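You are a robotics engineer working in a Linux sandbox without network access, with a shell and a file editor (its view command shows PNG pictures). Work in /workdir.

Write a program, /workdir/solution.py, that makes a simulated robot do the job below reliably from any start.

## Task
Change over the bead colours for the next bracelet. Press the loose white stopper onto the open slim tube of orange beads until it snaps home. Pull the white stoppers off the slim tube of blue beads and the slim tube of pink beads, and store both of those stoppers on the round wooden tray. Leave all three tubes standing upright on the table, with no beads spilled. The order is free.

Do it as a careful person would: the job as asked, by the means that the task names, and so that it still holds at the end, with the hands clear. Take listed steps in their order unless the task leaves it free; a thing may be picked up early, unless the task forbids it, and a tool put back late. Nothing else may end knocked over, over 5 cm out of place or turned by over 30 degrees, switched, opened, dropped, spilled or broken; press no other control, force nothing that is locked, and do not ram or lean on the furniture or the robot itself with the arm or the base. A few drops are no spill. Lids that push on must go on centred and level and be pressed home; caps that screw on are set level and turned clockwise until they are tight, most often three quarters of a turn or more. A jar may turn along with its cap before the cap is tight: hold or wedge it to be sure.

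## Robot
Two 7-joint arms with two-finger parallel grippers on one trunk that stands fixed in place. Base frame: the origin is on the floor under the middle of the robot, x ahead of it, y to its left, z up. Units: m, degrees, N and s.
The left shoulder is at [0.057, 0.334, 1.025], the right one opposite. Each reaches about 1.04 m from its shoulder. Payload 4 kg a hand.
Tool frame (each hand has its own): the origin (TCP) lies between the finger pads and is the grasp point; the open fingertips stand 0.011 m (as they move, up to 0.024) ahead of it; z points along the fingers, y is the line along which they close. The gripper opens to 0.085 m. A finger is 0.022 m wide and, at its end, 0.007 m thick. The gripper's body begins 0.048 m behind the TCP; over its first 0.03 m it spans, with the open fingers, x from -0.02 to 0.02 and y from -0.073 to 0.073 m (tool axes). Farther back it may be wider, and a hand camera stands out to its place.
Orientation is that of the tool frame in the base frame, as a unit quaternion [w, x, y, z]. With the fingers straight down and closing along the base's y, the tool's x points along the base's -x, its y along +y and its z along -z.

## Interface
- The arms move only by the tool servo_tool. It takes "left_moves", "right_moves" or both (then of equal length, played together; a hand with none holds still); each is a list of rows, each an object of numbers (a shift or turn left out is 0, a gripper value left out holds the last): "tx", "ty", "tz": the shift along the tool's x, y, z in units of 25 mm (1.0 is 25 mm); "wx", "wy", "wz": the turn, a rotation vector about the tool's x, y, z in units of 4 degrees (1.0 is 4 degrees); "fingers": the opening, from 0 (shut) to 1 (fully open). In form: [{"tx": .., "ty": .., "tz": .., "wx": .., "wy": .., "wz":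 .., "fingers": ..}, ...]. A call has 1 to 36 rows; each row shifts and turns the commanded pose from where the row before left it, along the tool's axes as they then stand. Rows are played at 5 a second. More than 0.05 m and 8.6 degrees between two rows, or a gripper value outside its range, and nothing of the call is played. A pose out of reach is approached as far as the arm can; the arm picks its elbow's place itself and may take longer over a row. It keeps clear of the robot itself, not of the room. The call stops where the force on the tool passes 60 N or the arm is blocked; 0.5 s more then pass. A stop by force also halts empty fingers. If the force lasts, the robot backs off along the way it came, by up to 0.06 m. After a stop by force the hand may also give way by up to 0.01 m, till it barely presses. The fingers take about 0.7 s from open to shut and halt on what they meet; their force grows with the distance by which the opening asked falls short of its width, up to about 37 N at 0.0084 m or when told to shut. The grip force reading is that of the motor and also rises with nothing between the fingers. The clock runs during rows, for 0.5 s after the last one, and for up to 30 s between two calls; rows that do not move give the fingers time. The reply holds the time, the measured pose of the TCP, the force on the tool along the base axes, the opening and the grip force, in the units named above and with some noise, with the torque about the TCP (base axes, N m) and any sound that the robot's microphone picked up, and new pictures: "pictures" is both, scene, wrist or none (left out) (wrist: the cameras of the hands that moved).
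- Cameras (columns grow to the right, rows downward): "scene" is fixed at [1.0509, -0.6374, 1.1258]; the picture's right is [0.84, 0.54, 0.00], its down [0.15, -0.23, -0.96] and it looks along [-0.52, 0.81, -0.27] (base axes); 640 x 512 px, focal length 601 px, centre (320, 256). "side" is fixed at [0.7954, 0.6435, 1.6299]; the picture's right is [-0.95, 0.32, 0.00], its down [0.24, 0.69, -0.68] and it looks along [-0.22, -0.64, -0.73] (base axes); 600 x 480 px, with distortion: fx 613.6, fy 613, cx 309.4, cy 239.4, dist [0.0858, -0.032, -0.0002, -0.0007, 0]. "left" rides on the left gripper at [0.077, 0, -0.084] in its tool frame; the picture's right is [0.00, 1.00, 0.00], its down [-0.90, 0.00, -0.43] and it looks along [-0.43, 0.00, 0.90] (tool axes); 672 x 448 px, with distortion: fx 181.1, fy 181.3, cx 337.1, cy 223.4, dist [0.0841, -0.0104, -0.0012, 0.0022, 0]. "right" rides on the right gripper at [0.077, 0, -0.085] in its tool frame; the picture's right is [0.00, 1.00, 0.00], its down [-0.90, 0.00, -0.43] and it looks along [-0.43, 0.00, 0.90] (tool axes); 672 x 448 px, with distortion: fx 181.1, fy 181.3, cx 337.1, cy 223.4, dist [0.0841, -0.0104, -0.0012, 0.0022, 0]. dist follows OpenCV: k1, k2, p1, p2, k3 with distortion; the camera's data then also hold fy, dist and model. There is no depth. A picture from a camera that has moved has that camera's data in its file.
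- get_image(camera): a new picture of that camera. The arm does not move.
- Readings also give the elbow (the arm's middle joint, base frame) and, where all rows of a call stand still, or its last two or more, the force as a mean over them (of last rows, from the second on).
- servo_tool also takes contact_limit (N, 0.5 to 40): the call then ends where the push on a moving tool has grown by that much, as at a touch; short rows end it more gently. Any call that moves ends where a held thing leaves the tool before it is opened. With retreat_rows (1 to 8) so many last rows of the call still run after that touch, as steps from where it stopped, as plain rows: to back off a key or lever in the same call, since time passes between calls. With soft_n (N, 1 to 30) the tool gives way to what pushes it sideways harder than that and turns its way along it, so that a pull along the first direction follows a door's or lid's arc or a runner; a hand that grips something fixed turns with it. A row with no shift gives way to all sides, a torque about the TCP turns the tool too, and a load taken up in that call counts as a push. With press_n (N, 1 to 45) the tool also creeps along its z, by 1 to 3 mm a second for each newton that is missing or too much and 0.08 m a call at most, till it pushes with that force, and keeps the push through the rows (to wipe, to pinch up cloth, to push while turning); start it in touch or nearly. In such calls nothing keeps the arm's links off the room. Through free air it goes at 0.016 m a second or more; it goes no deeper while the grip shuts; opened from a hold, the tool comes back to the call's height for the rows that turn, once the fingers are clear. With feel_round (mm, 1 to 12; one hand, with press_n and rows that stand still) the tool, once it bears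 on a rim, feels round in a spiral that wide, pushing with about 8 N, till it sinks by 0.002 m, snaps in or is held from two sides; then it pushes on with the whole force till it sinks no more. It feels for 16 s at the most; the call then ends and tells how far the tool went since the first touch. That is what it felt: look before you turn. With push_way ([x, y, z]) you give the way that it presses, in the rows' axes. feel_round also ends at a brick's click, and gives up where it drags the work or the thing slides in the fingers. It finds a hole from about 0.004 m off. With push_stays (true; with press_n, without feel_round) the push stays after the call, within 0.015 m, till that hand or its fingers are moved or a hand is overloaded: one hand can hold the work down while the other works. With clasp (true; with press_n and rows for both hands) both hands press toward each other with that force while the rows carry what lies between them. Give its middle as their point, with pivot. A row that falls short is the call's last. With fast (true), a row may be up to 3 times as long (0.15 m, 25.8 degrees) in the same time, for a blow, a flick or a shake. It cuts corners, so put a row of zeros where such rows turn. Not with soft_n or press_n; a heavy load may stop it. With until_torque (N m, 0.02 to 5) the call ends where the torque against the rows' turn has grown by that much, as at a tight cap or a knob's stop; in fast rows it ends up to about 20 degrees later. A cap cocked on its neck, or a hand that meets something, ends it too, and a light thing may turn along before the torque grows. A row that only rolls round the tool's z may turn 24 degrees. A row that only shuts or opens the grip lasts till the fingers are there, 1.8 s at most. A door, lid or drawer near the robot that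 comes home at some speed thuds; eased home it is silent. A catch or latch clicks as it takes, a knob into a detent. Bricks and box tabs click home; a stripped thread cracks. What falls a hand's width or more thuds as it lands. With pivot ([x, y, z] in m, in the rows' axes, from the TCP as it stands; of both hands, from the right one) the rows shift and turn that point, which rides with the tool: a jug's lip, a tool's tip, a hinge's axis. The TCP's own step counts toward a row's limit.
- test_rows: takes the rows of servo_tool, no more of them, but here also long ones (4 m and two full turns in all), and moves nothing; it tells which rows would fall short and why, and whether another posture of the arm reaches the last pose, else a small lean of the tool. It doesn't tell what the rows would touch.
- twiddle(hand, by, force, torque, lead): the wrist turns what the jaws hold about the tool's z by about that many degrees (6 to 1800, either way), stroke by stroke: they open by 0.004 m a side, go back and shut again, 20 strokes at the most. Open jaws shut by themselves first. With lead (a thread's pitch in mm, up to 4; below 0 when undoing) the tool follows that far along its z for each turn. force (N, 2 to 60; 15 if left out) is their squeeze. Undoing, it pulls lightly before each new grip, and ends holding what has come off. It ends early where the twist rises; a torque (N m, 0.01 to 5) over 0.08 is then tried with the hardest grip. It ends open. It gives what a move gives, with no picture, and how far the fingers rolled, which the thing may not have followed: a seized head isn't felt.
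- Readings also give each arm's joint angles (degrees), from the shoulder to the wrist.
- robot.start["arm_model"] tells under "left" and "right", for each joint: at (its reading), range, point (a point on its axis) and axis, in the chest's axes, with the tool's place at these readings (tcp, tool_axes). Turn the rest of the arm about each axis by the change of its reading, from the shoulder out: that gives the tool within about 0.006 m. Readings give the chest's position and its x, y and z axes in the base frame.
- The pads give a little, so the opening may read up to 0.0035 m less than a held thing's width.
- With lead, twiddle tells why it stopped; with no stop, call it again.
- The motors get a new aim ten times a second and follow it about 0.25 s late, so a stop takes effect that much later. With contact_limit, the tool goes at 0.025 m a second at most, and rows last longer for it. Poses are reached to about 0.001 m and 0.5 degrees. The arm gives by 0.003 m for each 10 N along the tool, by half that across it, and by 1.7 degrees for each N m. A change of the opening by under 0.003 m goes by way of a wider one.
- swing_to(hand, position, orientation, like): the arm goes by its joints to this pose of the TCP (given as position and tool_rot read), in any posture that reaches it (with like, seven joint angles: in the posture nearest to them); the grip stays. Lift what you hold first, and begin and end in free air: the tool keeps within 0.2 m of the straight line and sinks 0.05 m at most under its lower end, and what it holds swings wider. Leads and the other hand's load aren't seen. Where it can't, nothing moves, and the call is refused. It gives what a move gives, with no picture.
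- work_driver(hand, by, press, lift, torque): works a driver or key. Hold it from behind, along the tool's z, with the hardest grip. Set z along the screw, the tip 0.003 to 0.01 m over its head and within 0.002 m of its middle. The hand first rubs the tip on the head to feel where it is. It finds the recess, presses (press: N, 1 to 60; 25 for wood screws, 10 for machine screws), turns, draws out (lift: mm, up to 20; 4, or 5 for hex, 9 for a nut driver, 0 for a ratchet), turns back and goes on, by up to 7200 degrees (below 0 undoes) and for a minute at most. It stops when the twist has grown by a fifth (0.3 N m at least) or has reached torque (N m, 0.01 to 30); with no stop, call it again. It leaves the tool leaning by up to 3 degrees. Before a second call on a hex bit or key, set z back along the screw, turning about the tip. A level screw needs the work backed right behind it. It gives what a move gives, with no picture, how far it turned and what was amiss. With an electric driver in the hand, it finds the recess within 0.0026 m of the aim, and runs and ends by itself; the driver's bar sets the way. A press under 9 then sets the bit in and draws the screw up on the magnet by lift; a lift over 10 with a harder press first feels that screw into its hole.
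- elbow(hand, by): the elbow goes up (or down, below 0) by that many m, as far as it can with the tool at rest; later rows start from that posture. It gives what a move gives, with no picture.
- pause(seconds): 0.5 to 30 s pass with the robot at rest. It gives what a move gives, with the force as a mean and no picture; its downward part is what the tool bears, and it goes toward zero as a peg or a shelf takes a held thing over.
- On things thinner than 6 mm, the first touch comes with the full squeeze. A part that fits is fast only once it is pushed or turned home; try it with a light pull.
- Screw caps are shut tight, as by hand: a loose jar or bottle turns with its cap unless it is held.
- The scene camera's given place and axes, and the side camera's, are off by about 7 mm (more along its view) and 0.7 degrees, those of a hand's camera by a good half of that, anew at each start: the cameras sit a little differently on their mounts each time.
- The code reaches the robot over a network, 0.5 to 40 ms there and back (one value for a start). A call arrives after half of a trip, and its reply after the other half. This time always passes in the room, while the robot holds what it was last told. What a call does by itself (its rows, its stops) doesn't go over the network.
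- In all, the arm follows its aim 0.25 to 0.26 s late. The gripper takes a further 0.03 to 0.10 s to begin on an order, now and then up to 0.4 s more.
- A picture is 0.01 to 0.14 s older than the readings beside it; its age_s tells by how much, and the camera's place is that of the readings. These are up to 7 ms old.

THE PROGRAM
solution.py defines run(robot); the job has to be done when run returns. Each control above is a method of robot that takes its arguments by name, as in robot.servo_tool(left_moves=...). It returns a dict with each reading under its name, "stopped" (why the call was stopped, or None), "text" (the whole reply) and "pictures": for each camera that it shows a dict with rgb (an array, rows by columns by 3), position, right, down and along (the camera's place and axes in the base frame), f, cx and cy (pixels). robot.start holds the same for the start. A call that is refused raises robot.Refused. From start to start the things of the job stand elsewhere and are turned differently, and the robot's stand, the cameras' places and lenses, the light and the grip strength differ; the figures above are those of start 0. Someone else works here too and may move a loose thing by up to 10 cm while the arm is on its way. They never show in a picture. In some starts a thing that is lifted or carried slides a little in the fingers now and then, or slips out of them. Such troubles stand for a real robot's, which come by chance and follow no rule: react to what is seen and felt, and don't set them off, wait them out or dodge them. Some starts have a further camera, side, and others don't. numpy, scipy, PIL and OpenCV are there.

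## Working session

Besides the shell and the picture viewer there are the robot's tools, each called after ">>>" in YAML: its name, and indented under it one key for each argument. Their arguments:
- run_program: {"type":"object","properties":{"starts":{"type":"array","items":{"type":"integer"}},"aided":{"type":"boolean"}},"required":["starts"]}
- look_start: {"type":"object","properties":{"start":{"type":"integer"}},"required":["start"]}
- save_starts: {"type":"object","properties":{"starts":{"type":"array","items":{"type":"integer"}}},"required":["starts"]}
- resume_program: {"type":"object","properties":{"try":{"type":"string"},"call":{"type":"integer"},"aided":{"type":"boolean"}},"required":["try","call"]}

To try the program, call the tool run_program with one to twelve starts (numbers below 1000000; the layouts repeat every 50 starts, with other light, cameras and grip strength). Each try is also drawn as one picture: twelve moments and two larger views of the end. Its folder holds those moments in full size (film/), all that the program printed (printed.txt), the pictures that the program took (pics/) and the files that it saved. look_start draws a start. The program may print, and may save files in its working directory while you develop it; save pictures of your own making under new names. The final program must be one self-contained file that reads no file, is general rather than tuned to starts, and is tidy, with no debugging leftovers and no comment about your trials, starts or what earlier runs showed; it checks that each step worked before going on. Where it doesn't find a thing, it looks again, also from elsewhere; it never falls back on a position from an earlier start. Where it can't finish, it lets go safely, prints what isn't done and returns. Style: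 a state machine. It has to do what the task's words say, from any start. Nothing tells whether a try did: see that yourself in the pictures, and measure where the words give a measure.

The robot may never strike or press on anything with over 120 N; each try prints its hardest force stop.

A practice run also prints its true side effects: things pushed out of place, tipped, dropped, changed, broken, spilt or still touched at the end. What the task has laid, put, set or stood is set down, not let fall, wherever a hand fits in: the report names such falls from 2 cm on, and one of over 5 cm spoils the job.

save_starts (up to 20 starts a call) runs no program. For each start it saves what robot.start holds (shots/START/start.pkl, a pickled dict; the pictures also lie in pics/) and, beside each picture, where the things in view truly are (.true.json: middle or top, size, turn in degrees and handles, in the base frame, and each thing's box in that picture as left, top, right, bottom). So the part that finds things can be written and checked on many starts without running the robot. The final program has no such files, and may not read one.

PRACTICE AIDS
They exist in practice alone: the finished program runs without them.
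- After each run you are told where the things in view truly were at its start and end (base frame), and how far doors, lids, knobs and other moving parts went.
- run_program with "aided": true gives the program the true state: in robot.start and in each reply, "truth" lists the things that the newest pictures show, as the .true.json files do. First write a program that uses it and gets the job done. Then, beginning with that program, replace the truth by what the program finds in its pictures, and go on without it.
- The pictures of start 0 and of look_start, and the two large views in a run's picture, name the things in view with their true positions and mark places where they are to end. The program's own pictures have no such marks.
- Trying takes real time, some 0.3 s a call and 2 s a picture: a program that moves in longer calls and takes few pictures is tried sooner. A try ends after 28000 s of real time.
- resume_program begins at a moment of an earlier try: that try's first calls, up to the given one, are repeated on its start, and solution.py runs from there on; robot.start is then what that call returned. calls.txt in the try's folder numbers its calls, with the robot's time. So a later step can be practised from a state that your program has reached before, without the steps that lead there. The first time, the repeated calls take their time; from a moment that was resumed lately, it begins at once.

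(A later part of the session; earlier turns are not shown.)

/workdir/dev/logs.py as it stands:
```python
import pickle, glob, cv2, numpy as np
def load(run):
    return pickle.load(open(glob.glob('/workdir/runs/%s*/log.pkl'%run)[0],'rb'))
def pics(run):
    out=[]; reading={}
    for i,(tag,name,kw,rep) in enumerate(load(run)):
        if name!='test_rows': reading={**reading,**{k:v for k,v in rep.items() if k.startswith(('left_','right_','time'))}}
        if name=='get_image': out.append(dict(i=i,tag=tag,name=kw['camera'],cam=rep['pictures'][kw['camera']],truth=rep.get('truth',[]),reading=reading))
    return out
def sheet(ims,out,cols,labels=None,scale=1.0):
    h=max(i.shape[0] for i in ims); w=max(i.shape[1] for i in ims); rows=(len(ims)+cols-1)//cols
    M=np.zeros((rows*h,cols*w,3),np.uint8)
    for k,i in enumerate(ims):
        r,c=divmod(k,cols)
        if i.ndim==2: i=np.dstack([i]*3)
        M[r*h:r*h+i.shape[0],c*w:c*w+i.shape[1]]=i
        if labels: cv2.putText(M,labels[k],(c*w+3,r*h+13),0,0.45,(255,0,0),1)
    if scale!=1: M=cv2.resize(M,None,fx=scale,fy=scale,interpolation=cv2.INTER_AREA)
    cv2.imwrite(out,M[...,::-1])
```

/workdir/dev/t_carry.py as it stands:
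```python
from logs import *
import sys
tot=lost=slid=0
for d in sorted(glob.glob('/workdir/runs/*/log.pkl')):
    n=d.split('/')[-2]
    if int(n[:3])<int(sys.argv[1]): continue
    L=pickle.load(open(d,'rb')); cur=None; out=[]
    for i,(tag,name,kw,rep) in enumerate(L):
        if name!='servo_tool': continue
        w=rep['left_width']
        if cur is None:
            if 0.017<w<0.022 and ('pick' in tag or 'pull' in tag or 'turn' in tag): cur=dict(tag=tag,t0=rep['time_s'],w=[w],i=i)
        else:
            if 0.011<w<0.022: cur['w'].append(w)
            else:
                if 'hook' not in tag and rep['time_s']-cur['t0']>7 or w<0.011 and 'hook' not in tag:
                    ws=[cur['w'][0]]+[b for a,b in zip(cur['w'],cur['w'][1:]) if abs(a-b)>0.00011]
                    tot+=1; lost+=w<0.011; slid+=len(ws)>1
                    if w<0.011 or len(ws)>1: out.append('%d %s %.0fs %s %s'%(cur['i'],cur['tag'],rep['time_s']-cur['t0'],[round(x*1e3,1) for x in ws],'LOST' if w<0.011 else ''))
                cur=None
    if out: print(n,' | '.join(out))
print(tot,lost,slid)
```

```bash
cd /workdir/dev; sed -n 300,560p m1_job.py; cat d_tail.py mk.sh
```

```text
    def lay_down(self):
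        hand = self.grip.hand
        way = best_resting_lane(self.scene, hand, self.grip.lean)
        if way is None:
            raise Setback("no open spot on the table")
        self.go_over({hand: way})
        self.confirm_surroundings(self.eyes.views())
        self.descend({hand: (way, PINCH_OPENING)})
        self.set_down(way[2], PINCH_OPENING)
        return State.WITHDRAW

    def store(self):
        (way, before), self.berth = self.berth, None
        self.go_over({UPPER: way})
        self.confirm_surroundings(self.eyes.views())
        self.descend({UPPER: (way, RELEASE_OPENING)})
        tray, score = find_tray([self.eyes.view(UPPER)], self.scene.tray, 0.03)
        if score < 0.25 or np.linalg.norm(tray - self.scene.tray) > 0.008:
            raise Setback("the tray is not where it was")
        self.set_down(way[2], RELEASE_OPENING)
        self.withdraw()
        if self.look_at_tray() > before:
            self.where[self.colour] = Where.HOME
        return State.CHOOSE

    # -------------------------------------------------------------- working at a tube

    def shift(self):
        rig, (colour, hand, hold, goal) = self.rig, self.move
        self.take_tube(colour, hand, lambda xy: {hand: hold_lane(xy, *hold)})
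        way, opening = self.lanes[hand]
        raised = shifted(way[2], 0.003 * UP)
        carry = steps([way[2], raised, shifted(raised, [*(goal - self.scene.tubes[colour]), 0])], GENTLE)
        stopped = rig.play({hand: carry})
        rig.feel_toward(hand, shifted(rig.pose[hand], -0.005 * UP), CREEP, 3.0)
        self.lanes[hand] = shifted(way, [*(rig.pose[hand] - way[2])[:2], 0]), opening
        if stopped:
            raise Setback(stopped)
        self.withdraw()
        return State.SURVEY

    def hold(self):
        self.take_tube(self.colour, HOLDER, lambda xy: stance_lanes(self.stance, xy))
        return State.PRESS if self.colour == "orange" else State.PULL

    def press(self):
        rig, way = self.rig, self.lanes[UPPER][0]
        mouth = np.append(self.scene.tubes["orange"], MOUTH)
        carried, rig.sounds = self.grip is not None, ""
        if not carried:
            self.pinch(UPPER, shifted(way[2], (DEEP_GRIP + 0.002) * UP), mouth + (0.001 + HEAD_H / 2) * UP, level=True)
        for spiral in (4, 7) if carried else ():
            if not self.grip_is_firm():
                break
            for _ in range(2):
                miss = mouth + (0.005 + rest_height(0)) * UP - self.head_place()
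                rig.move({UPPER: [shifted(rig.pose[UPPER], miss)]}, SLOW)
            rig.push_down(UPPER, 20, feel_round=spiral)
            if "snap" in rig.sounds or self.plug_depth() > 0.002:
                break
        if "snap" not in rig.sounds and rig.width(UPPER) > LEAST_WIDTH:
            if self.plug_depth() < 0.002:
                self.grip = self.grip._replace(level=False)
                return State.WITHDRAW
            rig.push_down(UPPER, 30)
        self.release(PINCH_OPENING)
        rig.move({UPPER: way[1:2]}, SLOW)
        if "snap" in rig.sounds:
            self.where["orange"] = Where.HOME
        else:
            self.where["orange"] = Where.TUBE if shows_stopper(self.eyes.view(HOLDER), mouth[:2]) else Where.TABLE
        return State.WITHDRAW

    def pull(self):
        rig, xy, way = self.rig, self.scene.tubes[self.colour], self.lanes[UPPER][0]
        self.pinch(UPPER, way[2], np.append(xy, MOUTH + HEAD_H / 2), level=True)
        rig.sounds = ""
        stopped = rig.play({UPPER: steps([way[2], way[1]], GENTLE)})
        held = rig.width(UPPER) > LEAST_WIDTH
        if "pop" in rig.sounds or (held and not stopped and rig.force(UPPER) < 4.0):
            self.where[self.colour] = Where.HAND
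            return State.WITHDRAW
        if held:
            rig.feel_toward(UPPER, way[2], GENTLE, 15.0)
        self.release(PINCH_OPENING)
        rig.move({UPPER: way[1:2]}, SLOW)
        if not shows_stopper(self.eyes.view(HOLDER), xy):
            self.where[self.colour] = Where.TABLE
        return State.WITHDRAW

    def withdraw(self):
        rig = self.rig
        self.notice_loss()
        for hand in sorted(self.lanes, key=HANDS.index):
            way, opening = self.lanes[hand]
            if rig.width(hand) < opening - 0.004 and not (self.grip and self.grip.hand == hand):
                rig.grip(hand, 0.024, (0.024 + opening) / 2, opening)
            if rig.pose[hand][2] < way[1, 2] + 0.01 and np.abs(rig.pose[hand] - way[1]).max() > 0.003:
                rig.move({hand: way[1:2]}, SLOW)
        if self.lanes:
            rig.move({hand: way[:1] for hand, (way, _) in self.lanes.items()}, STEADY)
        self.lanes = {}
        self.notice_loss()
        return State.CHOOSE

    def recover(self):
        if not self.notice_loss():
            for hand, (way, _) in self.lanes.items():
                self.scene.failed[hand].append(way[2])
        self.withdraw()
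        return State.SURVEY

    # -------------------------------------------------------------- steps that the states share

    def outlooks(self):
        """Go from one outlook to the next, and give both cameras' views from each."""
        rig = self.rig
        for poses in OUTLOOKS:
            short = rig.go_over({hand: rig.kept_over_table(hand, pose)[None] for hand, pose in poses.items()})
            for hand in HANDS if poses is OUTLOOKS[0] and not short else ():
                rig.freshen(hand)
            yield list(self.eyes.views().values())

    def go_over(self, ways, openings=None):
        """Hover over the ways; one that can't be taken is not chosen again."""
        short = self.rig.go_over(ways, openings)
        for hand in set(short) & set(ways):
            self.scene.failed[hand].append(ways[hand][-1])
        if short:
            self.dead_ends += 1
            raise Setback("out of reach")

    def descend(self, lanes, *but):
        """Come down the lanes to just short of their ends, if they are still clear."""
        for hand, (way, opening) in lanes.items():
            if self.scene.margins(hand, way, opening, self.scene.obstacles(*but))[0] < 0.002:
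                self.scene.failed[hand].append(way[2])
                raise Setback("the way down is not clear")
        self.lanes = lanes
        self.rig.move({hand: way[:2] for hand, (way, _) in lanes.items()}, STEADY)

    def confirm_surroundings(self, views):
        """Make sure that no tube, nor the tray, shows somewhere else than it was last seen."""
        views, scene = list(views.values()), self.scene
        for colour, xy in scene.tubes.items():
            if find_tube(views, colour, xy, 0.02)[1].max() < 0.4:
                there, scores = find_tube(views, colour, xy, 0.13, self.decoys)
                if scores.max() > 0.6:
                    self.decoys.append(there)
                    raise Setback(f"the {colour} tube may have been moved")
        if scene.tray is not None:
            tray, score = find_tray(views, scene.tray, 0.13)
            if score > 0.4 and np.linalg.norm(tray - scene.tray) > 0.025:
                raise Setback("the tray has been moved")

    def is_stoppered(self, colour):
        """Look at the top of a tube from close by."""
        hand, pose = tube_lookout(self.scene.tubes[colour])
        self.go_over({hand: pose[None]})
        return shows_stopper(self.eyes.view(hand), self.scene.tubes[colour])

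    def stored(self):
        return sum(self.where[colour] is Where.HOME for colour in ("blue", "pink"))

    def look_at_tray(self):
        """Look down on the tray, note its place and what covers it, and count the stoppers on it."""
        scene = self.scene
        self.go_over({UPPER: np.array([[*(scene.tray - 0.135 * unit(-50.0)[:2]), HOVER_Z, -50.0, 42.0]])})
        view = self.eyes.view(UPPER)
        tray, score = find_tray([view], scene.tray, 0.13)
        if score < 0.5 or np.linalg.norm(tray - scene.tray) > 0.025:
            raise Setback("the tray is not where it was")
        scene.tray, scene.vase = tray, find_vase([view], tray)
        scene.on_tray, stoppers = tray_contents(view, tray, scene.vase)
        return len(stoppers)

    def take_tube(self, colour, hand, lanes_at):
        """Come down beside a tube, correcting by sight, and shut a hand round it."""
        rig, scene = self.rig, self.scene

        def sight(view, reach):
            xy, scores = find_tube([view], colour, scene.tubes[colour], reach)
            if scores.max() < 0.45:
                scene.failed[hand].append(lanes_at(scene.tubes[colour])[hand][2])
                raise Setback(f"the {colour} tube is not where it was")
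            scene.tubes[colour] = xy
            return {each: (way, HOLD_OPENING if each == hand else PINCH_OPENING) for each, way in lanes_at(xy).items()}

        self.go_over(lanes_at(scene.tubes[colour]), {hand: HOLD_OPENING})
        views = self.eyes.views()
        self.confirm_surroundings(views)
        self.descend(sight(views[hand], 0.025), colour)
        self.lanes = sight(self.eyes.view(hand), 0.012)
        rig.move({each: way[1:2] for each, (way, _) in self.lanes.items()}, SLOW)
        rig.move({hand: self.lanes[hand][0][2:]}, SLOW)
        if not 0.015 < rig.grip(hand, 0.030, 0.022, 0.0) < 0.022:
            raise Setback("the fingers found no tube")
        position, turn = rig.measured(hand)
        across = turn[:2, 1]
        scene.tubes[colour] = scene.tubes[colour] + across * (across @ (position[:2] - scene.tubes[colour]))

    def pinch(self, hand, pose, head, level):
        """Come down round a stopper, whose head is at a known place, and shut the fingers on it."""
        rig = self.rig
        if rig.width(hand) < PINCH_OPENING - 0.003 or rig.width(hand) > PINCH_OPENING + 0.003:
            rig.grip(hand, PINCH_OPENING)
        stopped = rig.feel_toward(hand, pose, GENTLE, 5.0)
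        if stopped:
            raise Setback(stopped)
        if not LEAST_WIDTH < rig.grip(hand, 0.028, 0.022, 0.0) < 0.024:
            self.where[self.colour] = Where.TABLE
            raise Setback("the fingers found no stopper")
        position, turn = rig.measured(hand)
        self.grip = Grip(hand, pose[4], rig.width(hand), level, turn.T @ (head - position) * [1, 0, 1])
        self.dead_ends = 0

    def head_place(self):
        position, turn = self.rig.measured(self.grip.hand)
        return position + turn @ self.grip.head

    def plug_depth(self):
        """How far the held stopper's plug is below the mouth of a tube."""
        return MOUTH + rest_height(0) - self.head_place()[2]

    def grip_is_firm(self):
        """A stopper that has slid in the fingers lets them shut a little further."""
        return self.rig.width(self.grip.hand) > self.grip.width - 0.0008

    def notice_loss(self):
        """Whether the stopper has left the fingers; it is then to be looked for."""
        lost = self.grip is not None and self.rig.width(self.grip.hand) < LEAST_WIDTH
        if lost:
            self.release(PINCH_OPENING)
        return lost

    def release(self, opening):
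        hand, self.grip = self.grip.hand, None
        self.last_place = self.rig.pose[hand][:2]
        if self.where[self.colour] is Where.HAND:
            self.where[self.colour] = Where.TABLE
        self.rig.grip(hand, 0.024, (0.024 + opening) / 2, opening)

    def set_down(self, pose, opening):
        """Lower the held stopper until it or the fingers touch, and let go."""
        hand = self.grip.hand
        self.rig.move({hand: [shifted(pose, 0.014 * UP)]}, SLOW)
        self.rig.feel_toward(hand, shifted(pose, -0.001 * UP), CREEP, 3.0)
        self.release(opening)


def run(robot):
    Job(robot).run()


# ---- development logging (not part of the final program)
import pickle, time as _time
np.set_printoptions(precision=4, suppress=True, linewidth=160)

class Logged:
    def __init__(s, robot):
        s._r = robot; s.start = robot.start; s.Refused = robot.Refused; s.log = [('start', 'start', {}, robot.start)]; s.tag = ''; s.notes = []
    def say(s, *a):
        s.notes.append('%d %s' % (len(s.log), ' '.join(map(str, a))))
    def __getattr__(s, name):
        f = getattr(s._r, name)
        def call(**kw):
            try: rep = f(**kw)
            except s.Refused as e:
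                s.say('   REFUSED', name, str(e)[:150]); raise
            s.log.append((s.tag, name, kw, rep))
            extra = [l for l in rep['text'].split('\n') if not l.startswith(('left', 'right', 'time_s', 'chest'))] if name != 'test_rows' else rep['text']
            if name == 'test_rows':
                if 'would fall short' in extra: s.say('   test', extra[:300])
            elif name != 'get_image' and (extra or rep['stopped']): s.say('  ', rep.get('time_s'), str([e[:80] for e in extra]))
            return rep
        return call

def run(robot):
    robot = Logged(robot); job = Job(robot); trail = []
    def wrap(name):
        f = getattr(job, name)
        def g():
            old = robot.tag; outer = not old
            if outer: robot.tag = '%s %s' % (job.todo[0] if job.todo else 'end', name)
            t0 = _time.process_time()
            try:
                r = f()
            except Exception as e:
                if outer: robot.say('  !!', name, e)
                raise
            finally:
                robot.tag = old
            if outer:
                sc = job.scene; info = ''
                if name == 'survey': info = '%s tray %s vase %s edge %.3f' % ({c[0]: v for c, v in sc.tubes.items()}, sc.tray, sc.vase, sc.edge)
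                if name in ('find', 'inspect') and sc.loose is not None:
                    T = np.array([r_[0] for r_ in RESTS]); t, b = likeliest_rest(job.evidence)
                    info = '%s rest %d %d margin %.2f' % (sc.loose, t, b, job.evidence.max() - job.evidence[T != t].max())
                if name == 'choose': info = {State.INSPECT: job.grasp, State.HOLD: job.stance, State.SHIFT: getattr(job, 'move', None)}.get(r, '')
                if name in ('pick', 'pull'): info = job.grip
                if name == 'hold': info = '%s w %s' % (sc.tubes[job.colour], job.rig.width(HOLDER))
                if name not in ('withdraw',) and (name != 'choose' or info):
                    robot.say(job.rig.reading['time_s'], name, '->', r.name, str(info).replace('np.float64', '').replace('array', ''), '(cpu %.1f)' % (_time.process_time() - t0))
                if name not in ('withdraw', 'choose'): trail.append(name)
            return r
        setattr(job, name, g)
    for state in State:
        if state is not State.DONE: wrap(state.name.lower())
    try:
        if 'HOOK' in globals(): HOOK(job, robot)
        job.run()
    finally:
        print(job.rig.reading['time_s'], ' '.join(trail))
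        open('notes.txt', 'w').write('\n'.join(robot.notes) + '\n')
        pickle.dump(robot.log, open('log.pkl', 'wb'))
cd /workdir/dev; cat p1_geometry.py p2_plan.py p3_rig.py v1_view.py v2_tubes.py v3_stopper.py v4_tray.py m1_job.py > final.py
if [ "$1" = final ]; then cp final.py ../solution.py; else cat final.py d_tail.py $1 > ../solution.py; fi
python -m pyflakes final.py 2>/dev/null; python -c "import ast;ast.parse(open('/workdir/solution.py').read())"; wc -l final.py; awk 'length>120{print FILENAME": "FNR" too long"}' final.py
```

>>> run_program:
  starts: [1078,536,425,223,9,6,7,3,12,26,31,34]

```text
start 1078: the program ran to its end; ended at 161 s after 115 calls; force stops 0; side effects: none; picture: runs/019_start1078/film.png
truly, at the start (base frame, m): seed bead tube middle [0.54, -0.103, 0.8], turned -103.0 degrees; seed bead tube middle [0.562, 0.122, 0.8], turned -154.0 degrees; round wooden tray middle [0.884, 0.031, 0.766], turned -150.0 degrees; seed bead tube middle [0.756, 0.228, 0.8], turned -6.0 degrees; bead tube stopper middle [0.562, 0.122, 0.842], turned -154.0 degrees; bead tube stopper middle [0.67, -0.12, 0.767], turned -90.0 degrees; bead tube stopper middle [0.756, 0.228, 0.842], turned -6.0 degrees
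truly, at the end (base frame, m): seed bead tube middle [0.538, -0.103, 0.8], turned -102.0 degrees; seed bead tube middle [0.56, 0.125, 0.8], turned -155.0 degrees; round wooden tray middle [0.884, 0.031, 0.766], turned -150.0 degrees; seed bead tube middle [0.754, 0.229, 0.8], turned -3.0 degrees; bead tube stopper middle [0.538, -0.103, 0.842], turned -89.0 degrees; polished cabochon stone middle [0.825, -0.47, 0.765], turned -90.0 degrees; round medallion blank middle [0.82, -0.555, 0.762], turned -90.0 degrees
truly, parts that move: tool drawer slides from 0 (shut) to 320 (open) mm: 0 at the start, 0 to 0 on the way, 0 at the end; round nose pliers handle turns from 0 (shut) to 13 (open) degrees: -0 at the start, -0 to -0 on the way, -0 at the end
The job is done.
160.9 wake survey find inspect pick hold press scout hold pull store scout hold pull store check

start 536: the program ran to its end; ended at 227 s after 159 calls; force stops 0; side effects: none; picture: runs/019_start536/film.png
truly, at the start (base frame, m): seed bead tube middle [0.835, -0.215, 0.8], turned -3.0 degrees; seed bead tube middle [0.769, 0.217, 0.8], turned 11.0 degrees; round wooden tray middle [0.834, 0.031, 0.766], turned -150.0 degrees; seed bead tube middle [0.61, 0.04, 0.8], turned -133.0 degrees; bead tube stopper middle [0.61, 0.04, 0.842], turned -133.0 degrees; bead tube stopper middle [0.769, 0.217, 0.842], turned 11.0 degrees
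truly, at the end (base frame, m): seed bead tube middle [0.833, -0.213, 0.8], turned -5.0 degrees; seed bead tube middle [0.769, 0.214, 0.8], turned 1.0 degrees; round wooden tray middle [0.834, 0.031, 0.766], turned -150.0 degrees; seed bead tube middle [0.611, 0.04, 0.8], turned -134.0 degrees; polished cabochon stone middle [0.775, -0.47, 0.765], turned -90.0 degrees; round medallion blank middle [0.77, -0.555, 0.762], turned -90.0 degrees; resin pendant middle [0.803, 0.399, 0.763], turned -110.0 degrees; brass ring middle [0.79, 0.545, 0.762], turned -90.0 degrees; polished cabochon stone middle [0.8, -0.51, 0.765], turned -90.0 degrees; resin pendant middle [0.815, 0.352, 0.763], turned -85.0 degrees; silver bangle middle [0.825, 0.485, 0.763], turned -90.0 degrees; resin pendant middle [0.803, 0.306, 0.763], turned -60.0 degrees; round medallion blank middle [0.815, -0.59, 0.762], turned -90.0 degrees; measuring jug middle [0.825, 0.655, 0.832], turned 95.0 degrees
truly, parts that move: tool drawer slides from 0 (shut) to 320 (open) mm: 0 at the start, 0 to 0 on the way, 0 at the end; round nose pliers handle turns from 0 (shut) to 13 (open) degrees: -0 at the start, -0 to -0 on the way, -0 at the end; spinner switch turns from -20 (shut) to 20 (open) degrees: -20 at the start, -20 to -20 on the way, -20 at the end
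HOLD: stopped in row 10 (left hand): the held thing left the tool; the commanded pose is now the measured one
WITHDRAW: stopped in row 6 (left hand): the held thing left the tool; the commanded pose is now the measured one
The job is done.
227.0 wake survey find inspect pick recover survey find inspect pick recover survey find inspect pick hold press scout hold pull store scout hold pull store check

start 425: the program ran to its end; ended at 171 s after 123 calls; force stops 0; side effects: none; picture: runs/019_start425/film.png
truly, at the start (base frame, m): seed bead tube middle [0.658, -0.008, 0.8], turned -169.0 degrees; seed bead tube middle [0.762, 0.01, 0.8], turned 150.0 degrees; round wooden tray middle [0.884, 0.031, 0.766], turned -150.0 degrees; seed bead tube middle [0.63, 0.043, 0.8], turned -17.0 degrees; bead tube stopper middle [0.63, 0.043, 0.842], turned -17.0 degrees; bead tube stopper middle [0.67, -0.12, 0.767], turned -90.0 degrees; bead tube stopper middle [0.762, 0.01, 0.842], turned 150.0 degrees
truly, at the end (base frame, m): seed bead tube middle [0.656, -0.008, 0.8], turned -168.0 degrees; seed bead tube middle [0.761, 0.01, 0.8], turned 147.0 degrees; round wooden tray middle [0.884, 0.031, 0.766], turned -150.0 degrees; seed bead tube middle [0.63, 0.04, 0.8], turned -21.0 degrees; polished cabochon stone middle [0.825, -0.47, 0.765], turned -90.0 degrees; round medallion blank middle [0.82, -0.555, 0.762], turned -90.0 degrees
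truly, parts that move: tool drawer slides from 0 (shut) to 320 (open) mm: 0 at the start, 0 to 0 on the way, 0 at the end; round nose pliers handle turns from 0 (shut) to 13 (open) degrees: -0 at the start, -0 to -0 on the way, -0 at the end
The job is done.
171.4 wake survey find inspect pick hold press scout hold pull store scout hold pull store check

start 223: the program ran to its end; ended at 160 s after 115 calls; force stops 0; side effects: none; picture: runs/019_start223/film.png
truly, at the start (base frame, m): seed bead tube middle [0.844, -0.222, 0.8], turned -104.0 degrees; seed bead tube middle [0.632, 0.19, 0.8], turned -118.0 degrees; round wooden tray middle [0.834, 0.081, 0.766], turned -150.0 degrees; seed bead tube middle [0.657, 0.027, 0.8], turned -111.0 degrees; bead tube stopper middle [0.632, 0.19, 0.842], turned -118.0 degrees; bead tube stopper middle [0.657, 0.027, 0.842], turned -111.0 degrees; long beading needle middle [0.801, 0.064, 0.826], turned -153.0 degrees; long beading needle middle [0.802, 0.064, 0.826], turned -153.0 degrees; long beading needle middle [0.805, 0.062, 0.827], turned -153.0 degrees; bead tube stopper middle [0.62, -0.07, 0.767], turned -90.0 degrees; glue tube cap middle [0.778, 0.091, 0.77], turned -48.0 degrees; glue tube cap middle [0.795, 0.085, 0.77], turned -48.0 degrees; small glue tube middle [0.807, 0.116, 0.771], turned -48.0 degrees; small flowered vase middle [0.799, 0.053, 0.789], turned -150.0 degrees; small glue tube middle [0.823, 0.11, 0.769], turned -48.0 degrees; resin pendant middle [0.803, 0.356, 0.763], turned -60.0 degrees
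truly, at the end (base frame, m): seed bead tube middle [0.843, -0.221, 0.8], turned -102.0 degrees; seed bead tube middle [0.632, 0.189, 0.8], turned -118.0 degrees; round wooden tray middle [0.834, 0.081, 0.766], turned -150.0 degrees; seed bead tube middle [0.659, 0.029, 0.8], turned -101.0 degrees; round medallion blank middle [0.77, -0.505, 0.762], turned -90.0 degrees; polished cabochon stone middle [0.775, -0.42, 0.765], turned -90.0 degrees; polished cabochon stone middle [0.8, -0.46, 0.765], turned -90.0 degrees; resin pendant middle [0.803, 0.449, 0.763], turned -110.0 degrees; resin pendant middle [0.803, 0.356, 0.763], turned -60.0 degrees; resin pendant middle [0.815, 0.402, 0.763], turned -85.0 degrees; brass ring middle [0.79, 0.595, 0.762], turned -90.0 degrees; round medallion blank middle [0.815, -0.54, 0.762], turned -90.0 degrees; silver bangle middle [0.825, 0.535, 0.763], turned -90.0 degrees
truly, parts that move: tool drawer slides from 0 (shut) to 320 (open) mm: 0 at the start, 0 to 0 on the way, 0 at the end; round nose pliers handle turns from 0 (shut) to 13 (open) degrees: -0 at the start, -0 to -0 on the way, -0 at the end
The job is done.
160.2 wake survey find inspect pick hold press scout hold pull store scout hold pull store check

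start 9: the program ran to its end; ended at 190 s after 136 calls; force stops 0; side effects: none; picture: runs/019_start9/film.png
truly, at the start (base frame, m): seed bead tube middle [0.552, -0.014, 0.8], turned -96.0 degrees; seed bead tube middle [0.523, 0.15, 0.8], turned -149.0 degrees; round wooden tray middle [0.834, 0.031, 0.766], turned -150.0 degrees; seed bead tube middle [0.495, 0.293, 0.8], turned 83.0 degrees; bead tube stopper middle [0.495, 0.293, 0.842], turned 83.0 degrees; bead tube stopper middle [0.62, -0.12, 0.767], turned -90.0 degrees; bead tube stopper middle [0.523, 0.15, 0.842], turned -149.0 degrees; long beading needle middle [0.801, 0.014, 0.826], turned -153.0 degrees; long beading needle middle [0.802, 0.013, 0.827], turned -152.0 degrees; long beading needle middle [0.802, 0.014, 0.826], turned -153.0 degrees; long beading needle middle [0.805, 0.012, 0.827], turned -153.0 degrees
truly, at the end (base frame, m): seed bead tube middle [0.549, -0.013, 0.8], turned -97.0 degrees; seed bead tube middle [0.524, 0.15, 0.8], turned -151.0 degrees; round wooden tray middle [0.834, 0.031, 0.766], turned -150.0 degrees; seed bead tube middle [0.496, 0.292, 0.8], turned 82.0 degrees; polished cabochon stone middle [0.775, -0.47, 0.765], turned -90.0 degrees; round medallion blank middle [0.77, -0.555, 0.762], turned -90.0 degrees; brass ring middle [0.79, 0.545, 0.762], turned -90.0 degrees; resin pendant middle [0.803, 0.399, 0.763], turned -110.0 degrees; polished cabochon stone middle [0.8, -0.51, 0.765], turned -90.0 degrees; resin pendant middle [0.815, 0.352, 0.763], turned -85.0 degrees; silver bangle middle [0.825, 0.485, 0.763], turned -90.0 degrees; resin pendant middle [0.803, 0.306, 0.763], turned -60.0 degrees; measuring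 jug middle [0.825, 0.655, 0.832], turned 95.0 degrees; round medallion blank middle [0.815, -0.59, 0.762], turned -90.0 degrees
truly, parts that move: tool drawer slides from 0 (shut) to 320 (open) mm: 0 at the start, 0 to 0 on the way, 0 at the end; round nose pliers handle turns from 0 (shut) to 13 (open) degrees: -0 at the start, -0 to -0 on the way, -0 at the end
The job is done.
189.6 wake survey find inspect pick find inspect pick hold press scout hold pull store scout hold pull store check

start 6: the program ran to its end; ended at 202 s after 154 calls; force stops 0; side effects: none; picture: runs/019_start6/film.png
truly, at the start (base frame, m): seed bead tube middle [0.581, -0.053, 0.8], turned -57.0 degrees; seed bead tube middle [0.626, 0.231, 0.8], turned 77.0 degrees; round wooden tray middle [0.834, 0.081, 0.766], turned -150.0 degrees; seed bead tube middle [0.555, 0.19, 0.8], turned -64.0 degrees; bead tube stopper middle [0.555, 0.19, 0.842], turned -64.0 degrees; bead tube stopper middle [0.626, 0.231, 0.842], turned 77.0 degrees; bead tube stopper middle [0.62, -0.07, 0.767], turned -90.0 degrees; long beading needle middle [0.802, 0.063, 0.827], turned -152.0 degrees; long beading needle middle [0.801, 0.064, 0.826], turned -153.0 degrees; long beading needle middle [0.802, 0.064, 0.826], turned -153.0 degrees; long beading needle middle [0.805, 0.062, 0.827], turned -153.0 degrees; resin pendant middle [0.803, 0.356, 0.763], turned -60.0 degrees; glue tube cap middle [0.778, 0.091, 0.77], turned -48.0 degrees; small flowered vase middle [0.799, 0.053, 0.789], turned -150.0 degrees; polished cabochon stone middle [0.775, -0.42, 0.765], turned -90.0 degrees; small glue tube middle [0.807, 0.116, 0.771], turned -48.0 degrees
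truly, at the end (base frame, m): seed bead tube middle [0.582, -0.053, 0.8], turned -56.0 degrees; seed bead tube middle [0.625, 0.231, 0.8], turned 78.0 degrees; round wooden tray middle [0.834, 0.081, 0.766], turned -150.0 degrees; seed bead tube middle [0.555, 0.19, 0.8], turned -64.0 degrees; polished cabochon stone middle [0.775, -0.42, 0.765], turned -90.0 degrees; round medallion blank middle [0.77, -0.505, 0.762], turned -90.0 degrees; polished cabochon stone middle [0.8, -0.46, 0.765], turned -90.0 degrees; resin pendant middle [0.803, 0.449, 0.763], turned -110.0 degrees; resin pendant middle [0.803, 0.356, 0.763], turned -60.0 degrees; resin pendant middle [0.815, 0.402, 0.763], turned -85.0 degrees; round medallion blank middle [0.815, -0.54, 0.762], turned -90.0 degrees; silver bangle middle [0.825, 0.535, 0.763], turned -90.0 degrees; bead tube stopper middle [0.582, -0.053, 0.842], turned -136.0 degrees
truly, parts that move: tool drawer slides from 0 (shut) to 320 (open) mm: 0 at the start, 0 to 0 on the way, 0 at the end; round nose pliers handle turns from 0 (shut) to 13 (open) degrees: -0 at the start, -0 to -0 on the way, -0 at the end
The job is done.
201.8 wake survey find inspect pick lay_down find inspect pick hold press scout hold pull store scout hold pull store check

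start 7: the program ran to its end; ended at 371 s after 276 calls; force stops 0; side effects: none; picture: runs/019_start7/film.png
truly, at the start (base frame, m): seed bead tube middle [0.764, -0.076, 0.8], turned 153.0 degrees; seed bead tube middle [0.591, -0.164, 0.8], turned -10.0 degrees; round wooden tray middle [0.784, 0.081, 0.766], turned -150.0 degrees; seed bead tube middle [0.627, 0.218, 0.8], turned 157.0 degrees; bead tube stopper middle [0.591, -0.164, 0.842], turned -10.0 degrees; bead tube stopper middle [0.627, 0.218, 0.842], turned 157.0 degrees; bead tube stopper middle [0.57, -0.07, 0.767], turned -90.0 degrees; long beading needle middle [0.752, 0.064, 0.826], turned -153.0 degrees; long beading needle middle [0.752, 0.063, 0.827], turned -152.0 degrees; long beading needle middle [0.755, 0.062, 0.827], turned -153.0 degrees; glue tube cap middle [0.728, 0.091, 0.77], turned -48.0 degrees; small flowered vase middle [0.749, 0.053, 0.789], turned -150.0 degrees; glue tube cap middle [0.745, 0.085, 0.77], turned -48.0 degrees; small glue tube middle [0.757, 0.116, 0.771], turned -48.0 degrees
truly, at the end (base frame, m): seed bead tube middle [0.761, -0.076, 0.8], turned 150.0 degrees; seed bead tube middle [0.59, -0.163, 0.8], turned -9.0 degrees; round wooden tray middle [0.784, 0.081, 0.766], turned -150.0 degrees; seed bead tube middle [0.716, 0.174, 0.8], turned 36.0 degrees; polished cabochon stone middle [0.725, -0.42, 0.765], turned -90.0 degrees; round medallion blank middle [0.72, -0.505, 0.762], turned -90.0 degrees; polished cabochon stone middle [0.75, -0.46, 0.765], turned -90.0 degrees; resin pendant middle [0.753, 0.449, 0.763], turned -110.0 degrees; resin pendant middle [0.753, 0.356, 0.763], turned -60.0 degrees; resin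 pendant middle [0.765, 0.402, 0.763], turned -85.0 degrees; brass ring middle [0.74, 0.595, 0.762], turned -90.0 degrees; round medallion blank middle [0.765, -0.54, 0.762], turned -90.0 degrees; silver bangle middle [0.775, 0.535, 0.763], turned -90.0 degrees; kitchen scale tare button middle [0.729, -0.725, 0.779], slid to -0.0 (shut 0.0, open 0.002)
truly, parts that move: kitchen scale tare button slides from 0 (shut) to 2 (open) mm: -0 at the start, -0 to -0 on the way, -0 at the end; round nose pliers handle turns from 0 (shut) to 13 (open) degrees: -0 at the start, -0 to -0 on the way, -0 at the end; spinner switch turns from -20 (shut) to 20 (open) degrees: -20 at the start, -20 to -20 on the way, -20 at the end
LAY_DOWN: stopped in row 10 (left hand): the held thing left the tool; the commanded pose is now the measured one
LAY_DOWN: stopped in row 1 (right hand): the held thing left the tool; the commanded pose is now the measured one
STORE: the pink tube may have been moved
The job is done.
370.9 wake survey find inspect pick hold press recover survey find inspect pick recover survey find inspect turn find inspect pick hold press scout hold pull store scout hold pull recover survey scout lay_down find scout shift survey scout inspect pick store check

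start 3: the program ran to its end; ended at 208 s after 152 calls; force stops 0; side effects: none; picture: runs/019_start3/film.png
truly, at the start (base frame, m): seed bead tube middle [0.902, -0.14, 0.8], turned -60.0 degrees; seed bead tube middle [0.617, -0.03, 0.8], turned -165.0 degrees; round wooden tray middle [0.884, 0.031, 0.766], turned -150.0 degrees; seed bead tube middle [0.679, 0.342, 0.8], turned 43.0 degrees; bead tube stopper middle [0.617, -0.03, 0.842], turned -165.0 degrees; bead tube stopper middle [0.679, 0.342, 0.842], turned 43.0 degrees; bead tube stopper middle [0.67, -0.12, 0.767], turned -90.0 degrees
truly, at the end (base frame, m): seed bead tube middle [0.892, -0.163, 0.8], turned -59.0 degrees; seed bead tube middle [0.617, -0.03, 0.8], turned -164.0 degrees; round wooden tray middle [0.884, 0.031, 0.766], turned -150.0 degrees; seed bead tube middle [0.68, 0.341, 0.8], turned 37.0 degrees; polished cabochon stone middle [0.825, -0.47, 0.765], turned -90.0 degrees; round medallion blank middle [0.82, -0.555, 0.762], turned -90.0 degrees
truly, parts that move: tool drawer slides from 0 (shut) to 320 (open) mm: 0 at the start, 0 to 0 on the way, 0 at the end; round nose pliers handle turns from 0 (shut) to 13 (open) degrees: -0 at the start, -0 to -0 on the way, -0 at the end; spinner switch turns from -20 (shut) to 20 (open) degrees: -20 at the start, -20 to -20 on the way, -20 at the end
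The job is done.
207.6 wake survey find shift survey inspect pick hold press scout hold pull store scout hold pull store check

start 12: the program ran to its end; ended at 181 s after 138 calls; force stops 0; side effects: none; picture: runs/019_start12/film.png
truly, at the start (base frame, m): seed bead tube middle [0.579, -0.189, 0.8], turned 118.0 degrees; seed bead tube middle [0.652, 0.104, 0.8], turned -135.0 degrees; round wooden tray middle [0.784, 0.031, 0.766], turned -150.0 degrees; seed bead tube middle [0.749, 0.178, 0.8], turned 106.0 degrees; bead tube stopper middle [0.652, 0.104, 0.842], turned -135.0 degrees; bead tube stopper middle [0.749, 0.178, 0.842], turned 106.0 degrees; bead tube stopper middle [0.57, -0.12, 0.767], turned -90.0 degrees; resin pendant middle [0.753, 0.306, 0.763], turned -60.0 degrees; resin pendant middle [0.765, 0.352, 0.763], turned -85.0 degrees; long beading needle middle [0.751, 0.014, 0.826], turned -153.0 degrees; long beading needle middle [0.752, 0.014, 0.826], turned -153.0 degrees; long beading needle middle [0.752, 0.013, 0.827], turned -152.0 degrees; resin pendant middle [0.753, 0.399, 0.763], turned -110.0 degrees; glue tube cap middle [0.728, 0.041, 0.77], turned -48.0 degrees; long beading needle middle [0.755, 0.012, 0.827], turned -153.0 degrees; small glue tube middle [0.757, 0.066, 0.771], turned -48.0 degrees
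truly, at the end (base frame, m): seed bead tube middle [0.58, -0.189, 0.8], turned 119.0 degrees; seed bead tube middle [0.654, 0.103, 0.8], turned -136.0 degrees; round wooden tray middle [0.784, 0.031, 0.766], turned -150.0 degrees; seed bead tube middle [0.752, 0.225, 0.8], turned 106.0 degrees; bead tube stopper middle [0.58, -0.189, 0.842], turned -100.0 degrees; polished cabochon stone middle [0.725, -0.47, 0.765], turned -90.0 degrees; round medallion blank middle [0.72, -0.555, 0.762], turned -90.0 degrees; resin pendant middle [0.753, 0.399, 0.763], turned -110.0 degrees; brass ring middle [0.74, 0.545, 0.762], turned -90.0 degrees; polished cabochon stone middle [0.75, -0.51, 0.765], turned -90.0 degrees; silver bangle middle [0.775, 0.485, 0.763], turned -90.0 degrees; resin pendant middle [0.765, 0.352, 0.763], turned -85.0 degrees; resin pendant middle [0.753, 0.306, 0.763], turned -60.0 degrees; measuring jug middle [0.775, 0.655, 0.832], turned 95.0 degrees; round medallion blank middle [0.765, -0.59, 0.762], turned -90.0 degrees
truly, parts that move: tool drawer slides from 0 (shut) to 320 (open) mm: 0 at the start, 0 to 0 on the way, 0 at the end; round nose pliers handle turns from 0 (shut) to 13 (open) degrees: -0 at the start, -0 to -0 on the way, -0 at the end; spinner switch turns from -20 (shut) to 20 (open) degrees: -20 at the start, -20 to -20 on the way, -20 at the end
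The job is done.
181.3 wake survey find inspect pick hold press scout hold pull store scout shift survey scout hold pull store check

start 26: the program ran to its end; ended at 195 s after 139 calls; force stops 0; side effects: none; picture: runs/019_start26/film.png
truly, at the start (base frame, m): seed bead tube middle [0.881, -0.099, 0.8], turned 114.0 degrees; seed bead tube middle [0.593, 0.071, 0.8], turned -88.0 degrees; round wooden tray middle [0.884, 0.031, 0.766], turned -150.0 degrees; seed bead tube middle [0.569, 0.338, 0.8], turned -89.0 degrees; bead tube stopper middle [0.569, 0.338, 0.842], turned -89.0 degrees; bead tube stopper middle [0.593, 0.071, 0.842], turned -88.0 degrees
truly, at the end (base frame, m): seed bead tube middle [0.854, -0.133, 0.8], turned 113.0 degrees; seed bead tube middle [0.591, 0.072, 0.8], turned -90.0 degrees; round wooden tray middle [0.884, 0.031, 0.766], turned -150.0 degrees; seed bead tube middle [0.568, 0.338, 0.8], turned -91.0 degrees; polished cabochon stone middle [0.825, -0.47, 0.765], turned -90.0 degrees; round medallion blank middle [0.82, -0.555, 0.762], turned -90.0 degrees
truly, parts that move: tool drawer slides from 0 (shut) to 320 (open) mm: 0 at the start, 0 to 0 on the way, 0 at the end; round nose pliers handle turns from 0 (shut) to 13 (open) degrees: -0 at the start, -0 to -0 on the way, -0 at the end; spinner switch turns from -20 (shut) to 20 (open) degrees: -20 at the start, -20 to -20 on the way, -20 at the end
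The job is done.
195.0 wake survey find shift survey inspect pick hold press scout hold pull store scout hold pull store check

start 31: the program ran to its end; ended at 203 s after 147 calls; force stops 0; side effects: none; picture: runs/019_start31/film.png
truly, at the start (base frame, m): seed bead tube middle [0.799, -0.257, 0.8], turned -63.0 degrees; seed bead tube middle [0.904, -0.07, 0.8], turned 102.0 degrees; round wooden tray middle [0.884, 0.081, 0.766], turned -150.0 degrees; seed bead tube middle [0.76, 0.047, 0.8], turned 117.0 degrees; bead tube stopper middle [0.76, 0.047, 0.842], turned 117.0 degrees; bead tube stopper middle [0.67, -0.07, 0.767], turned -90.0 degrees; long beading needle middle [0.851, 0.064, 0.826], turned -153.0 degrees; long beading needle middle [0.852, 0.064, 0.826], turned -153.0 degrees; long beading needle middle [0.852, 0.063, 0.827], turned -152.0 degrees; long beading needle middle [0.855, 0.062, 0.827], turned -153.0 degrees; glue tube cap middle [0.828, 0.091, 0.77], turned -48.0 degrees; glue tube cap middle [0.845, 0.085, 0.77], turned -48.0 degrees; small flowered vase middle [0.849, 0.053, 0.789], turned -150.0 degrees; small glue tube middle [0.857, 0.116, 0.771], turned -48.0 degrees; small glue tube middle [0.873, 0.11, 0.769], turned -48.0 degrees
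truly, at the end (base frame, m): seed bead tube middle [0.8, -0.258, 0.8], turned -64.0 degrees; seed bead tube middle [0.798, -0.066, 0.8], turned 103.0 degrees; round wooden tray middle [0.884, 0.081, 0.766], turned -150.0 degrees; seed bead tube middle [0.761, 0.046, 0.8], turned 116.0 degrees; bead tube stopper middle [0.8, -0.258, 0.842], turned -80.0 degrees; round medallion blank middle [0.82, -0.505, 0.762], turned -90.0 degrees; polished cabochon stone middle [0.825, -0.42, 0.765], turned -90.0 degrees
truly, parts that move: tool drawer slides from 0 (shut) to 320 (open) mm: 0 at the start, 0 to 0 on the way, 0 at the end; round nose pliers handle turns from 0 (shut) to 13 (open) degrees: -0 at the start, -0 to -0 on the way, -0 at the end
The job is done.
203.2 wake survey find inspect pick hold press scout shift survey scout hold pull store scout hold pull store check

start 34: the program ran to its end; ended at 166 s after 119 calls; force stops 0; side effects: none; picture: runs/019_start34/film.png
truly, at the start (base frame, m): seed bead tube middle [0.719, -0.142, 0.8], turned 59.0 degrees; seed bead tube middle [0.468, 0.106, 0.8], turned -83.0 degrees; round wooden tray middle [0.784, 0.031, 0.766], turned -150.0 degrees; seed bead tube middle [0.495, 0.008, 0.8], turned 54.0 degrees; bead tube stopper middle [0.468, 0.106, 0.842], turned -83.0 degrees; bead tube stopper middle [0.57, -0.12, 0.767], turned -90.0 degrees; bead tube stopper middle [0.495, 0.008, 0.842], turned 54.0 degrees; long beading needle middle [0.752, 0.013, 0.827], turned -152.0 degrees; long beading needle middle [0.751, 0.014, 0.826], turned -153.0 degrees; long beading needle middle [0.752, 0.014, 0.826], turned -153.0 degrees; long beading needle middle [0.755, 0.012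, 0.827], turned -153.0 degrees; small flowered vase middle [0.749, 0.003, 0.789], turned -150.0 degrees; polished cabochon stone middle [0.725, -0.47, 0.765], turned -90.0 degrees; glue tube cap middle [0.728, 0.041, 0.77], turned -48.0 degrees; glue tube cap middle [0.745, 0.035, 0.77], turned -48.0 degrees
truly, at the end (base frame, m): seed bead tube middle [0.719, -0.142, 0.8], turned 60.0 degrees; seed bead tube middle [0.468, 0.106, 0.8], turned -83.0 degrees; round wooden tray middle [0.784, 0.031, 0.766], turned -150.0 degrees; seed bead tube middle [0.494, 0.008, 0.8], turned 52.0 degrees; polished cabochon stone middle [0.725, -0.47, 0.765], turned -90.0 degrees; round medallion blank middle [0.72, -0.555, 0.762], turned -90.0 degrees; resin pendant middle [0.753, 0.399, 0.763], turned -110.0 degrees; polished cabochon stone middle [0.75, -0.51, 0.765], turned -90.0 degrees; brass ring middle [0.74, 0.545, 0.762], turned -90.0 degrees; silver bangle middle [0.775, 0.485, 0.763], turned -90.0 degrees; resin pendant middle [0.765, 0.352, 0.763], turned -85.0 degrees; resin pendant middle [0.753, 0.306, 0.763], turned -60.0 degrees; round medallion blank middle [0.765, -0.59, 0.762], turned -90.0 degrees; measuring jug middle [0.775, 0.655, 0.832], turned 95.0 degrees; bead tube stopper middle [0.719, -0.142, 0.842], turned -80.0 degrees
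truly, parts that move: round nose pliers handle turns from 0 (shut) to 13 (open) degrees: -0 at the start, -0 to -0 on the way, -0 at the end; tool drawer slides from 0 (shut) to 320 (open) mm: 0 at the start, 0 to 0 on the way, 0 at the end
The job is done.
166.1 wake survey find inspect pick hold press scout hold pull store scout hold pull store check
```

```bash
cd /workdir/dev; export OMP_NUM_THREADS=1; cat audit.py; python audit.py 019; python t_carry.py 019; cat ../runs/019_start7/notes.txt | cut -c1-230
```

```text
"""sheet: for each run the last look at the tray and at the orange tube"""
import sys,re
from env import *
exec(open('/workdir/dev/final.py').read())
ims=[];labels=[]
for d in sorted(glob.glob('/workdir/runs/%s*/log.pkl'%sys.argv[1]),key=lambda d:int(d.split('/')[-2].split('start')[-1])):
    run=d.split('/')[-2]; P=pics(run+'/../'+run) if 0 else None
    L=pickle.load(open(d,'rb')); notes=open(d.replace('log.pkl','notes.txt')).read()
    s=[l for l in notes.split('\n') if ' survey -> ' in l][-1]
    num=lambda k:np.array(re.findall(r'-?\d+\.\d*',s.split(k)[1].split(']')[0]),float)
    tray=num('tray ')
    G=[(tag,kw['camera'],rep['pictures'][kw['camera']]) for tag,name,kw,rep in L if name=='get_image']
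    T=[g for g in G if g[1]=='left' and np.linalg.norm(g[2]['position'][:2]-tray)<.19 and g[2]['position'][2]>1.0 and not g[0].startswith('end')]
    v=View(T[-1][2]); im,_=crop(v,[*tray,TABLE],56,2,T[-1][2]['rgb'])
    o=[rep for tag,name,kw,rep in L if name=='get_image'][-1]; v=View(G[-1][2])
    held=[l for l in notes.split('\n') if 'hold -> PRESS' in l][-1]; xy=np.array(re.findall(r'-?\d+\.\d*',held.split('[')[1].split(']')[0]),float)
    im2,_=crop(v,[*xy,TABLE+.05],37,3,G[-1][2]['rgb'])
    ims.append(np.hstack([im[:222],im2[:,55:165]])); labels.append(run)
sheet(ims,'/workdir/dev/m1.png',4,labels)
019_start1078 87 pink pull 20s [20.0, 18.7] 
019_start536 19 orange pick 6s [20.3] LOST | 42 orange pick 4s [20.3] LOST | 98 blue pull 21s [20.3, 20.0, 20.5] 
019_start6 83 blue pull 22s [20.5, 19.8] 
019_start7 21 orange pick 22s [20.5, 18.8] LOST | 106 orange pick 22s [20.3, 19.8]  | 144 blue pull 22s [20.5, 19.8] 
019_start9 20 orange pick 3s [20.3] LOST
41 4 6
3 13.9 wake -> SURVEY  (cpu 0.0)
7 14.9 survey -> CHOOSE {'b': ([ 0.5928, -0.1631]), 'o': ([ 0.7661, -0.0748]), 'p': ([0.6275, 0.219 ])} tray [0.7795 0.084 ] vase [0.7548 0.0537] edge 0.436 (cpu 1.2)
11 17.0 find -> CHOOSE [ 0.574 -0.072] rest 0 0 margin 1.02 (cpu 3.3)
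11 17.0 choose -> INSPECT Grasp(hand='left', heading=(-50.0), pick=55.0, put=55.0, z=0.762) (cpu 0.1)
19 26.7 inspect -> PICK [ 0.57   -0.0702] rest 0 0 margin 1.41 (cpu 0.8)
23 32.7 pick -> WITHDRAW Grip(hand='left', lean=(55.0), width=0.0205, level=True, head=([-0.006 ,  0.    ,  0.0192])) (cpu 0.0)
24 34.4 choose -> HOLD Stance(hold=((80.0), 70.0), pinch=((-20.0), (55.0))) (cpu 0.0)
34 46.0 hold -> PRESS [ 0.7632 -0.0751] w 0.018 (cpu 0.2)
34 46.0 press -> WITHDRAW  (cpu 0.0)
39    53.6 ['heard: thud', 'stopped in row 10 (left hand): the held thing left the tool; the commanded pose ']
39   !! lay_down stopped in row 10 (left hand): the held thing left the tool; the commanded pose is now the measured one
40 55.5 recover -> SURVEY  (cpu 0.0)
45 58.5 survey -> CHOOSE {'b': ([ 0.5924, -0.163 ]), 'o': ([ 0.7652, -0.0742]), 'p': ([0.6272, 0.2194])} tray [0.7795 0.0855] vase [0.754  0.0537] edge 0.436 (cpu 0.9)
49 60.4 find -> CHOOSE [ 0.769 -0.42 ] rest 94 126 margin 0.40 (cpu 3.1)
49 60.4 choose -> INSPECT Grasp(hand='right', heading=(-40.0), pick=55.0, put=55.0, z=0.762) (cpu 0.1)
56 69.9 inspect -> PICK [ 0.7601 -0.4122] rest 94 123 margin 1.88 (cpu 0.8)
60 75.9 pick -> WITHDRAW Grip(hand='right', lean=(55.0), width=0.0214, level=False, head=([-0.0059,  0.    ,  0.0189])) (cpu 0.0)
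63    82.8 ['heard: thud']
64    83.9 ['stopped in row 1 (right hand): the held thing left the tool; the commanded pose ']
64   !! lay_down stopped in row 1 (right hand): the held thing left the tool; the commanded pose is now the measured one
65 85.6 recover -> SURVEY  (cpu 0.0)
70 88.6 survey -> CHOOSE {'b': ([ 0.5926, -0.1628]), 'o': ([ 0.7653, -0.074 ]), 'p': ([0.6272, 0.2191])} tray [0.781  0.0855] vase [0.7537 0.0535] edge 0.436 (cpu 1.0)
74 90.5 find -> CHOOSE [0.502 0.006] rest 94 -127 margin 0.66 (cpu 3.3)
74 90.5 choose -> INSPECT Grasp(hand='right', heading=(52.22981571050502), pick=55.0, put=-20.0, z=0.762) (cpu 0.1)
81 99.7 inspect -> TURN [0.5    0.0069] rest 94 -122 margin 1.69 (cpu 0.8)
88    113.5 ['stopped in row 10 (right hand): the force on the tool changed by as much as was ']
90 116.1 turn -> WITHDRAW  (cpu 0.0)
97 125.2 find -> CHOOSE [0.502 0.009] rest 0 0 margin 0.37 (cpu 2.7)
97 125.2 choose -> INSPECT Grasp(hand='left', heading=(-50.0), pick=55.0, put=55.0, z=0.762) (cpu 0.1)
104 132.9 inspect -> PICK [0.5023 0.0119] rest 0 0 margin 0.54 (cpu 0.8)
108 139.0 pick -> WITHDRAW Grip(hand='left', lean=(55.0), width=0.0203, level=True, head=([-0.0069, -0.    ,  0.0184])) (cpu 0.0)
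110 141.4 choose -> HOLD Stance(hold=((80.0), 70.0), pinch=((-20.0), (55.0))) (cpu 0.0)
119 152.2 hold -> PRESS [ 0.7613 -0.075 ] w 0.0176 (cpu 0.3)
123    157.5 ['the left tool went since the first touch: [0.001, -0.0002, -0.0047]', 'heard: snap', 'stopped in row 6 (left hand): it sank and bears again, or is held from two sides']
125 160.4 press -> WITHDRAW  (cpu 0.0)
132 169.9 scout -> CHOOSE  (cpu 1.9)
132 169.9 choose -> HOLD Stance(hold=((60.0), 70.0), pinch=((-60.0), 55.0)) (cpu 0.1)
143 183.3 hold -> PULL [ 0.5897 -0.1625] w 0.0177 (cpu 0.3)
146    188.7 ['heard: pop']
146 188.7 pull -> WITHDRAW Grip(hand='left', lean=(55.0), width=0.0205, level=True, head=([-0.0051, -0.    ,  0.0169])) (cpu 0.0)
166 216.2 store -> CHOOSE  (cpu 0.4)
169 217.3 scout -> CHOOSE  (cpu 1.0)
169 217.3 choose -> HOLD Stance(hold=((60.0), 70.0), pinch=((-60.0), 55.0)) (cpu 0.0)
178 230.1 hold -> PULL [0.6247 0.2199] w 0.019 (cpu 0.2)
182    236.4 ['heard: pop']
182 236.4 pull -> WITHDRAW Grip(hand='left', lean=(55.0), width=0.0202, level=True, head=([-0.0024,  0.    ,  0.0159])) (cpu 0.0)
189   !! store the pink tube may have been moved
189 246.3 recover -> SURVEY  (cpu 0.0)
193 250.6 survey -> CHOOSE {'b': ([ 0.5914, -0.162 ]), 'o': ([ 0.7631, -0.0745]), 'p': ([0.7367, 0.1607])} tray [0.784 0.084] vase [0.7508 0.054 ] edge 0.436 (cpu 0.9)
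197 254.3 scout -> LAY_DOWN  (cpu 0.9)
205 265.5 lay_down -> WITHDRAW  (cpu 0.2)
212 273.3 find -> CHOOSE [0.538 0.03 ] rest 0 0 margin 0.24 (cpu 3.1)
216 280.5 scout -> SHIFT  (cpu 22.6)
227    314.9 ['stopped in row 4 (left hand): the force on the tool changed by as much as was as']
230 319.9 shift -> SURVEY  (cpu 0.3)
235 323.9 survey -> CHOOSE {'b': ([ 0.5915, -0.1624]), 'o': ([ 0.7633, -0.074 ]), 'p': ([0.7161, 0.1755])} tray [0.7825 0.0825] vase [0.7535 0.054 ] edge 0.436 (cpu 0.9)
238 327.4 scout -> CHOOSE  (cpu 1.0)
238 327.4 choose -> INSPECT Grasp(hand='left', heading=(-50.0), pick=55.0, put=55.0, z=0.762) (cpu 0.1)
245 334.2 inspect -> PICK [0.5366 0.0304] rest 0 0 margin 0.64 (cpu 0.8)
250 340.8 pick -> WITHDRAW Grip(hand='left', lean=(55.0), width=0.02, level=True, head=([-0.006 , -0.    ,  0.0187])) (cpu 0.0)
259    353.1 ['stopped in row 11 (left hand): the force on the tool changed by as much as was a']
265 359.6 store -> CHOOSE  (cpu 0.4)
277 370.9 check -> DONE  (cpu 1.0)
```

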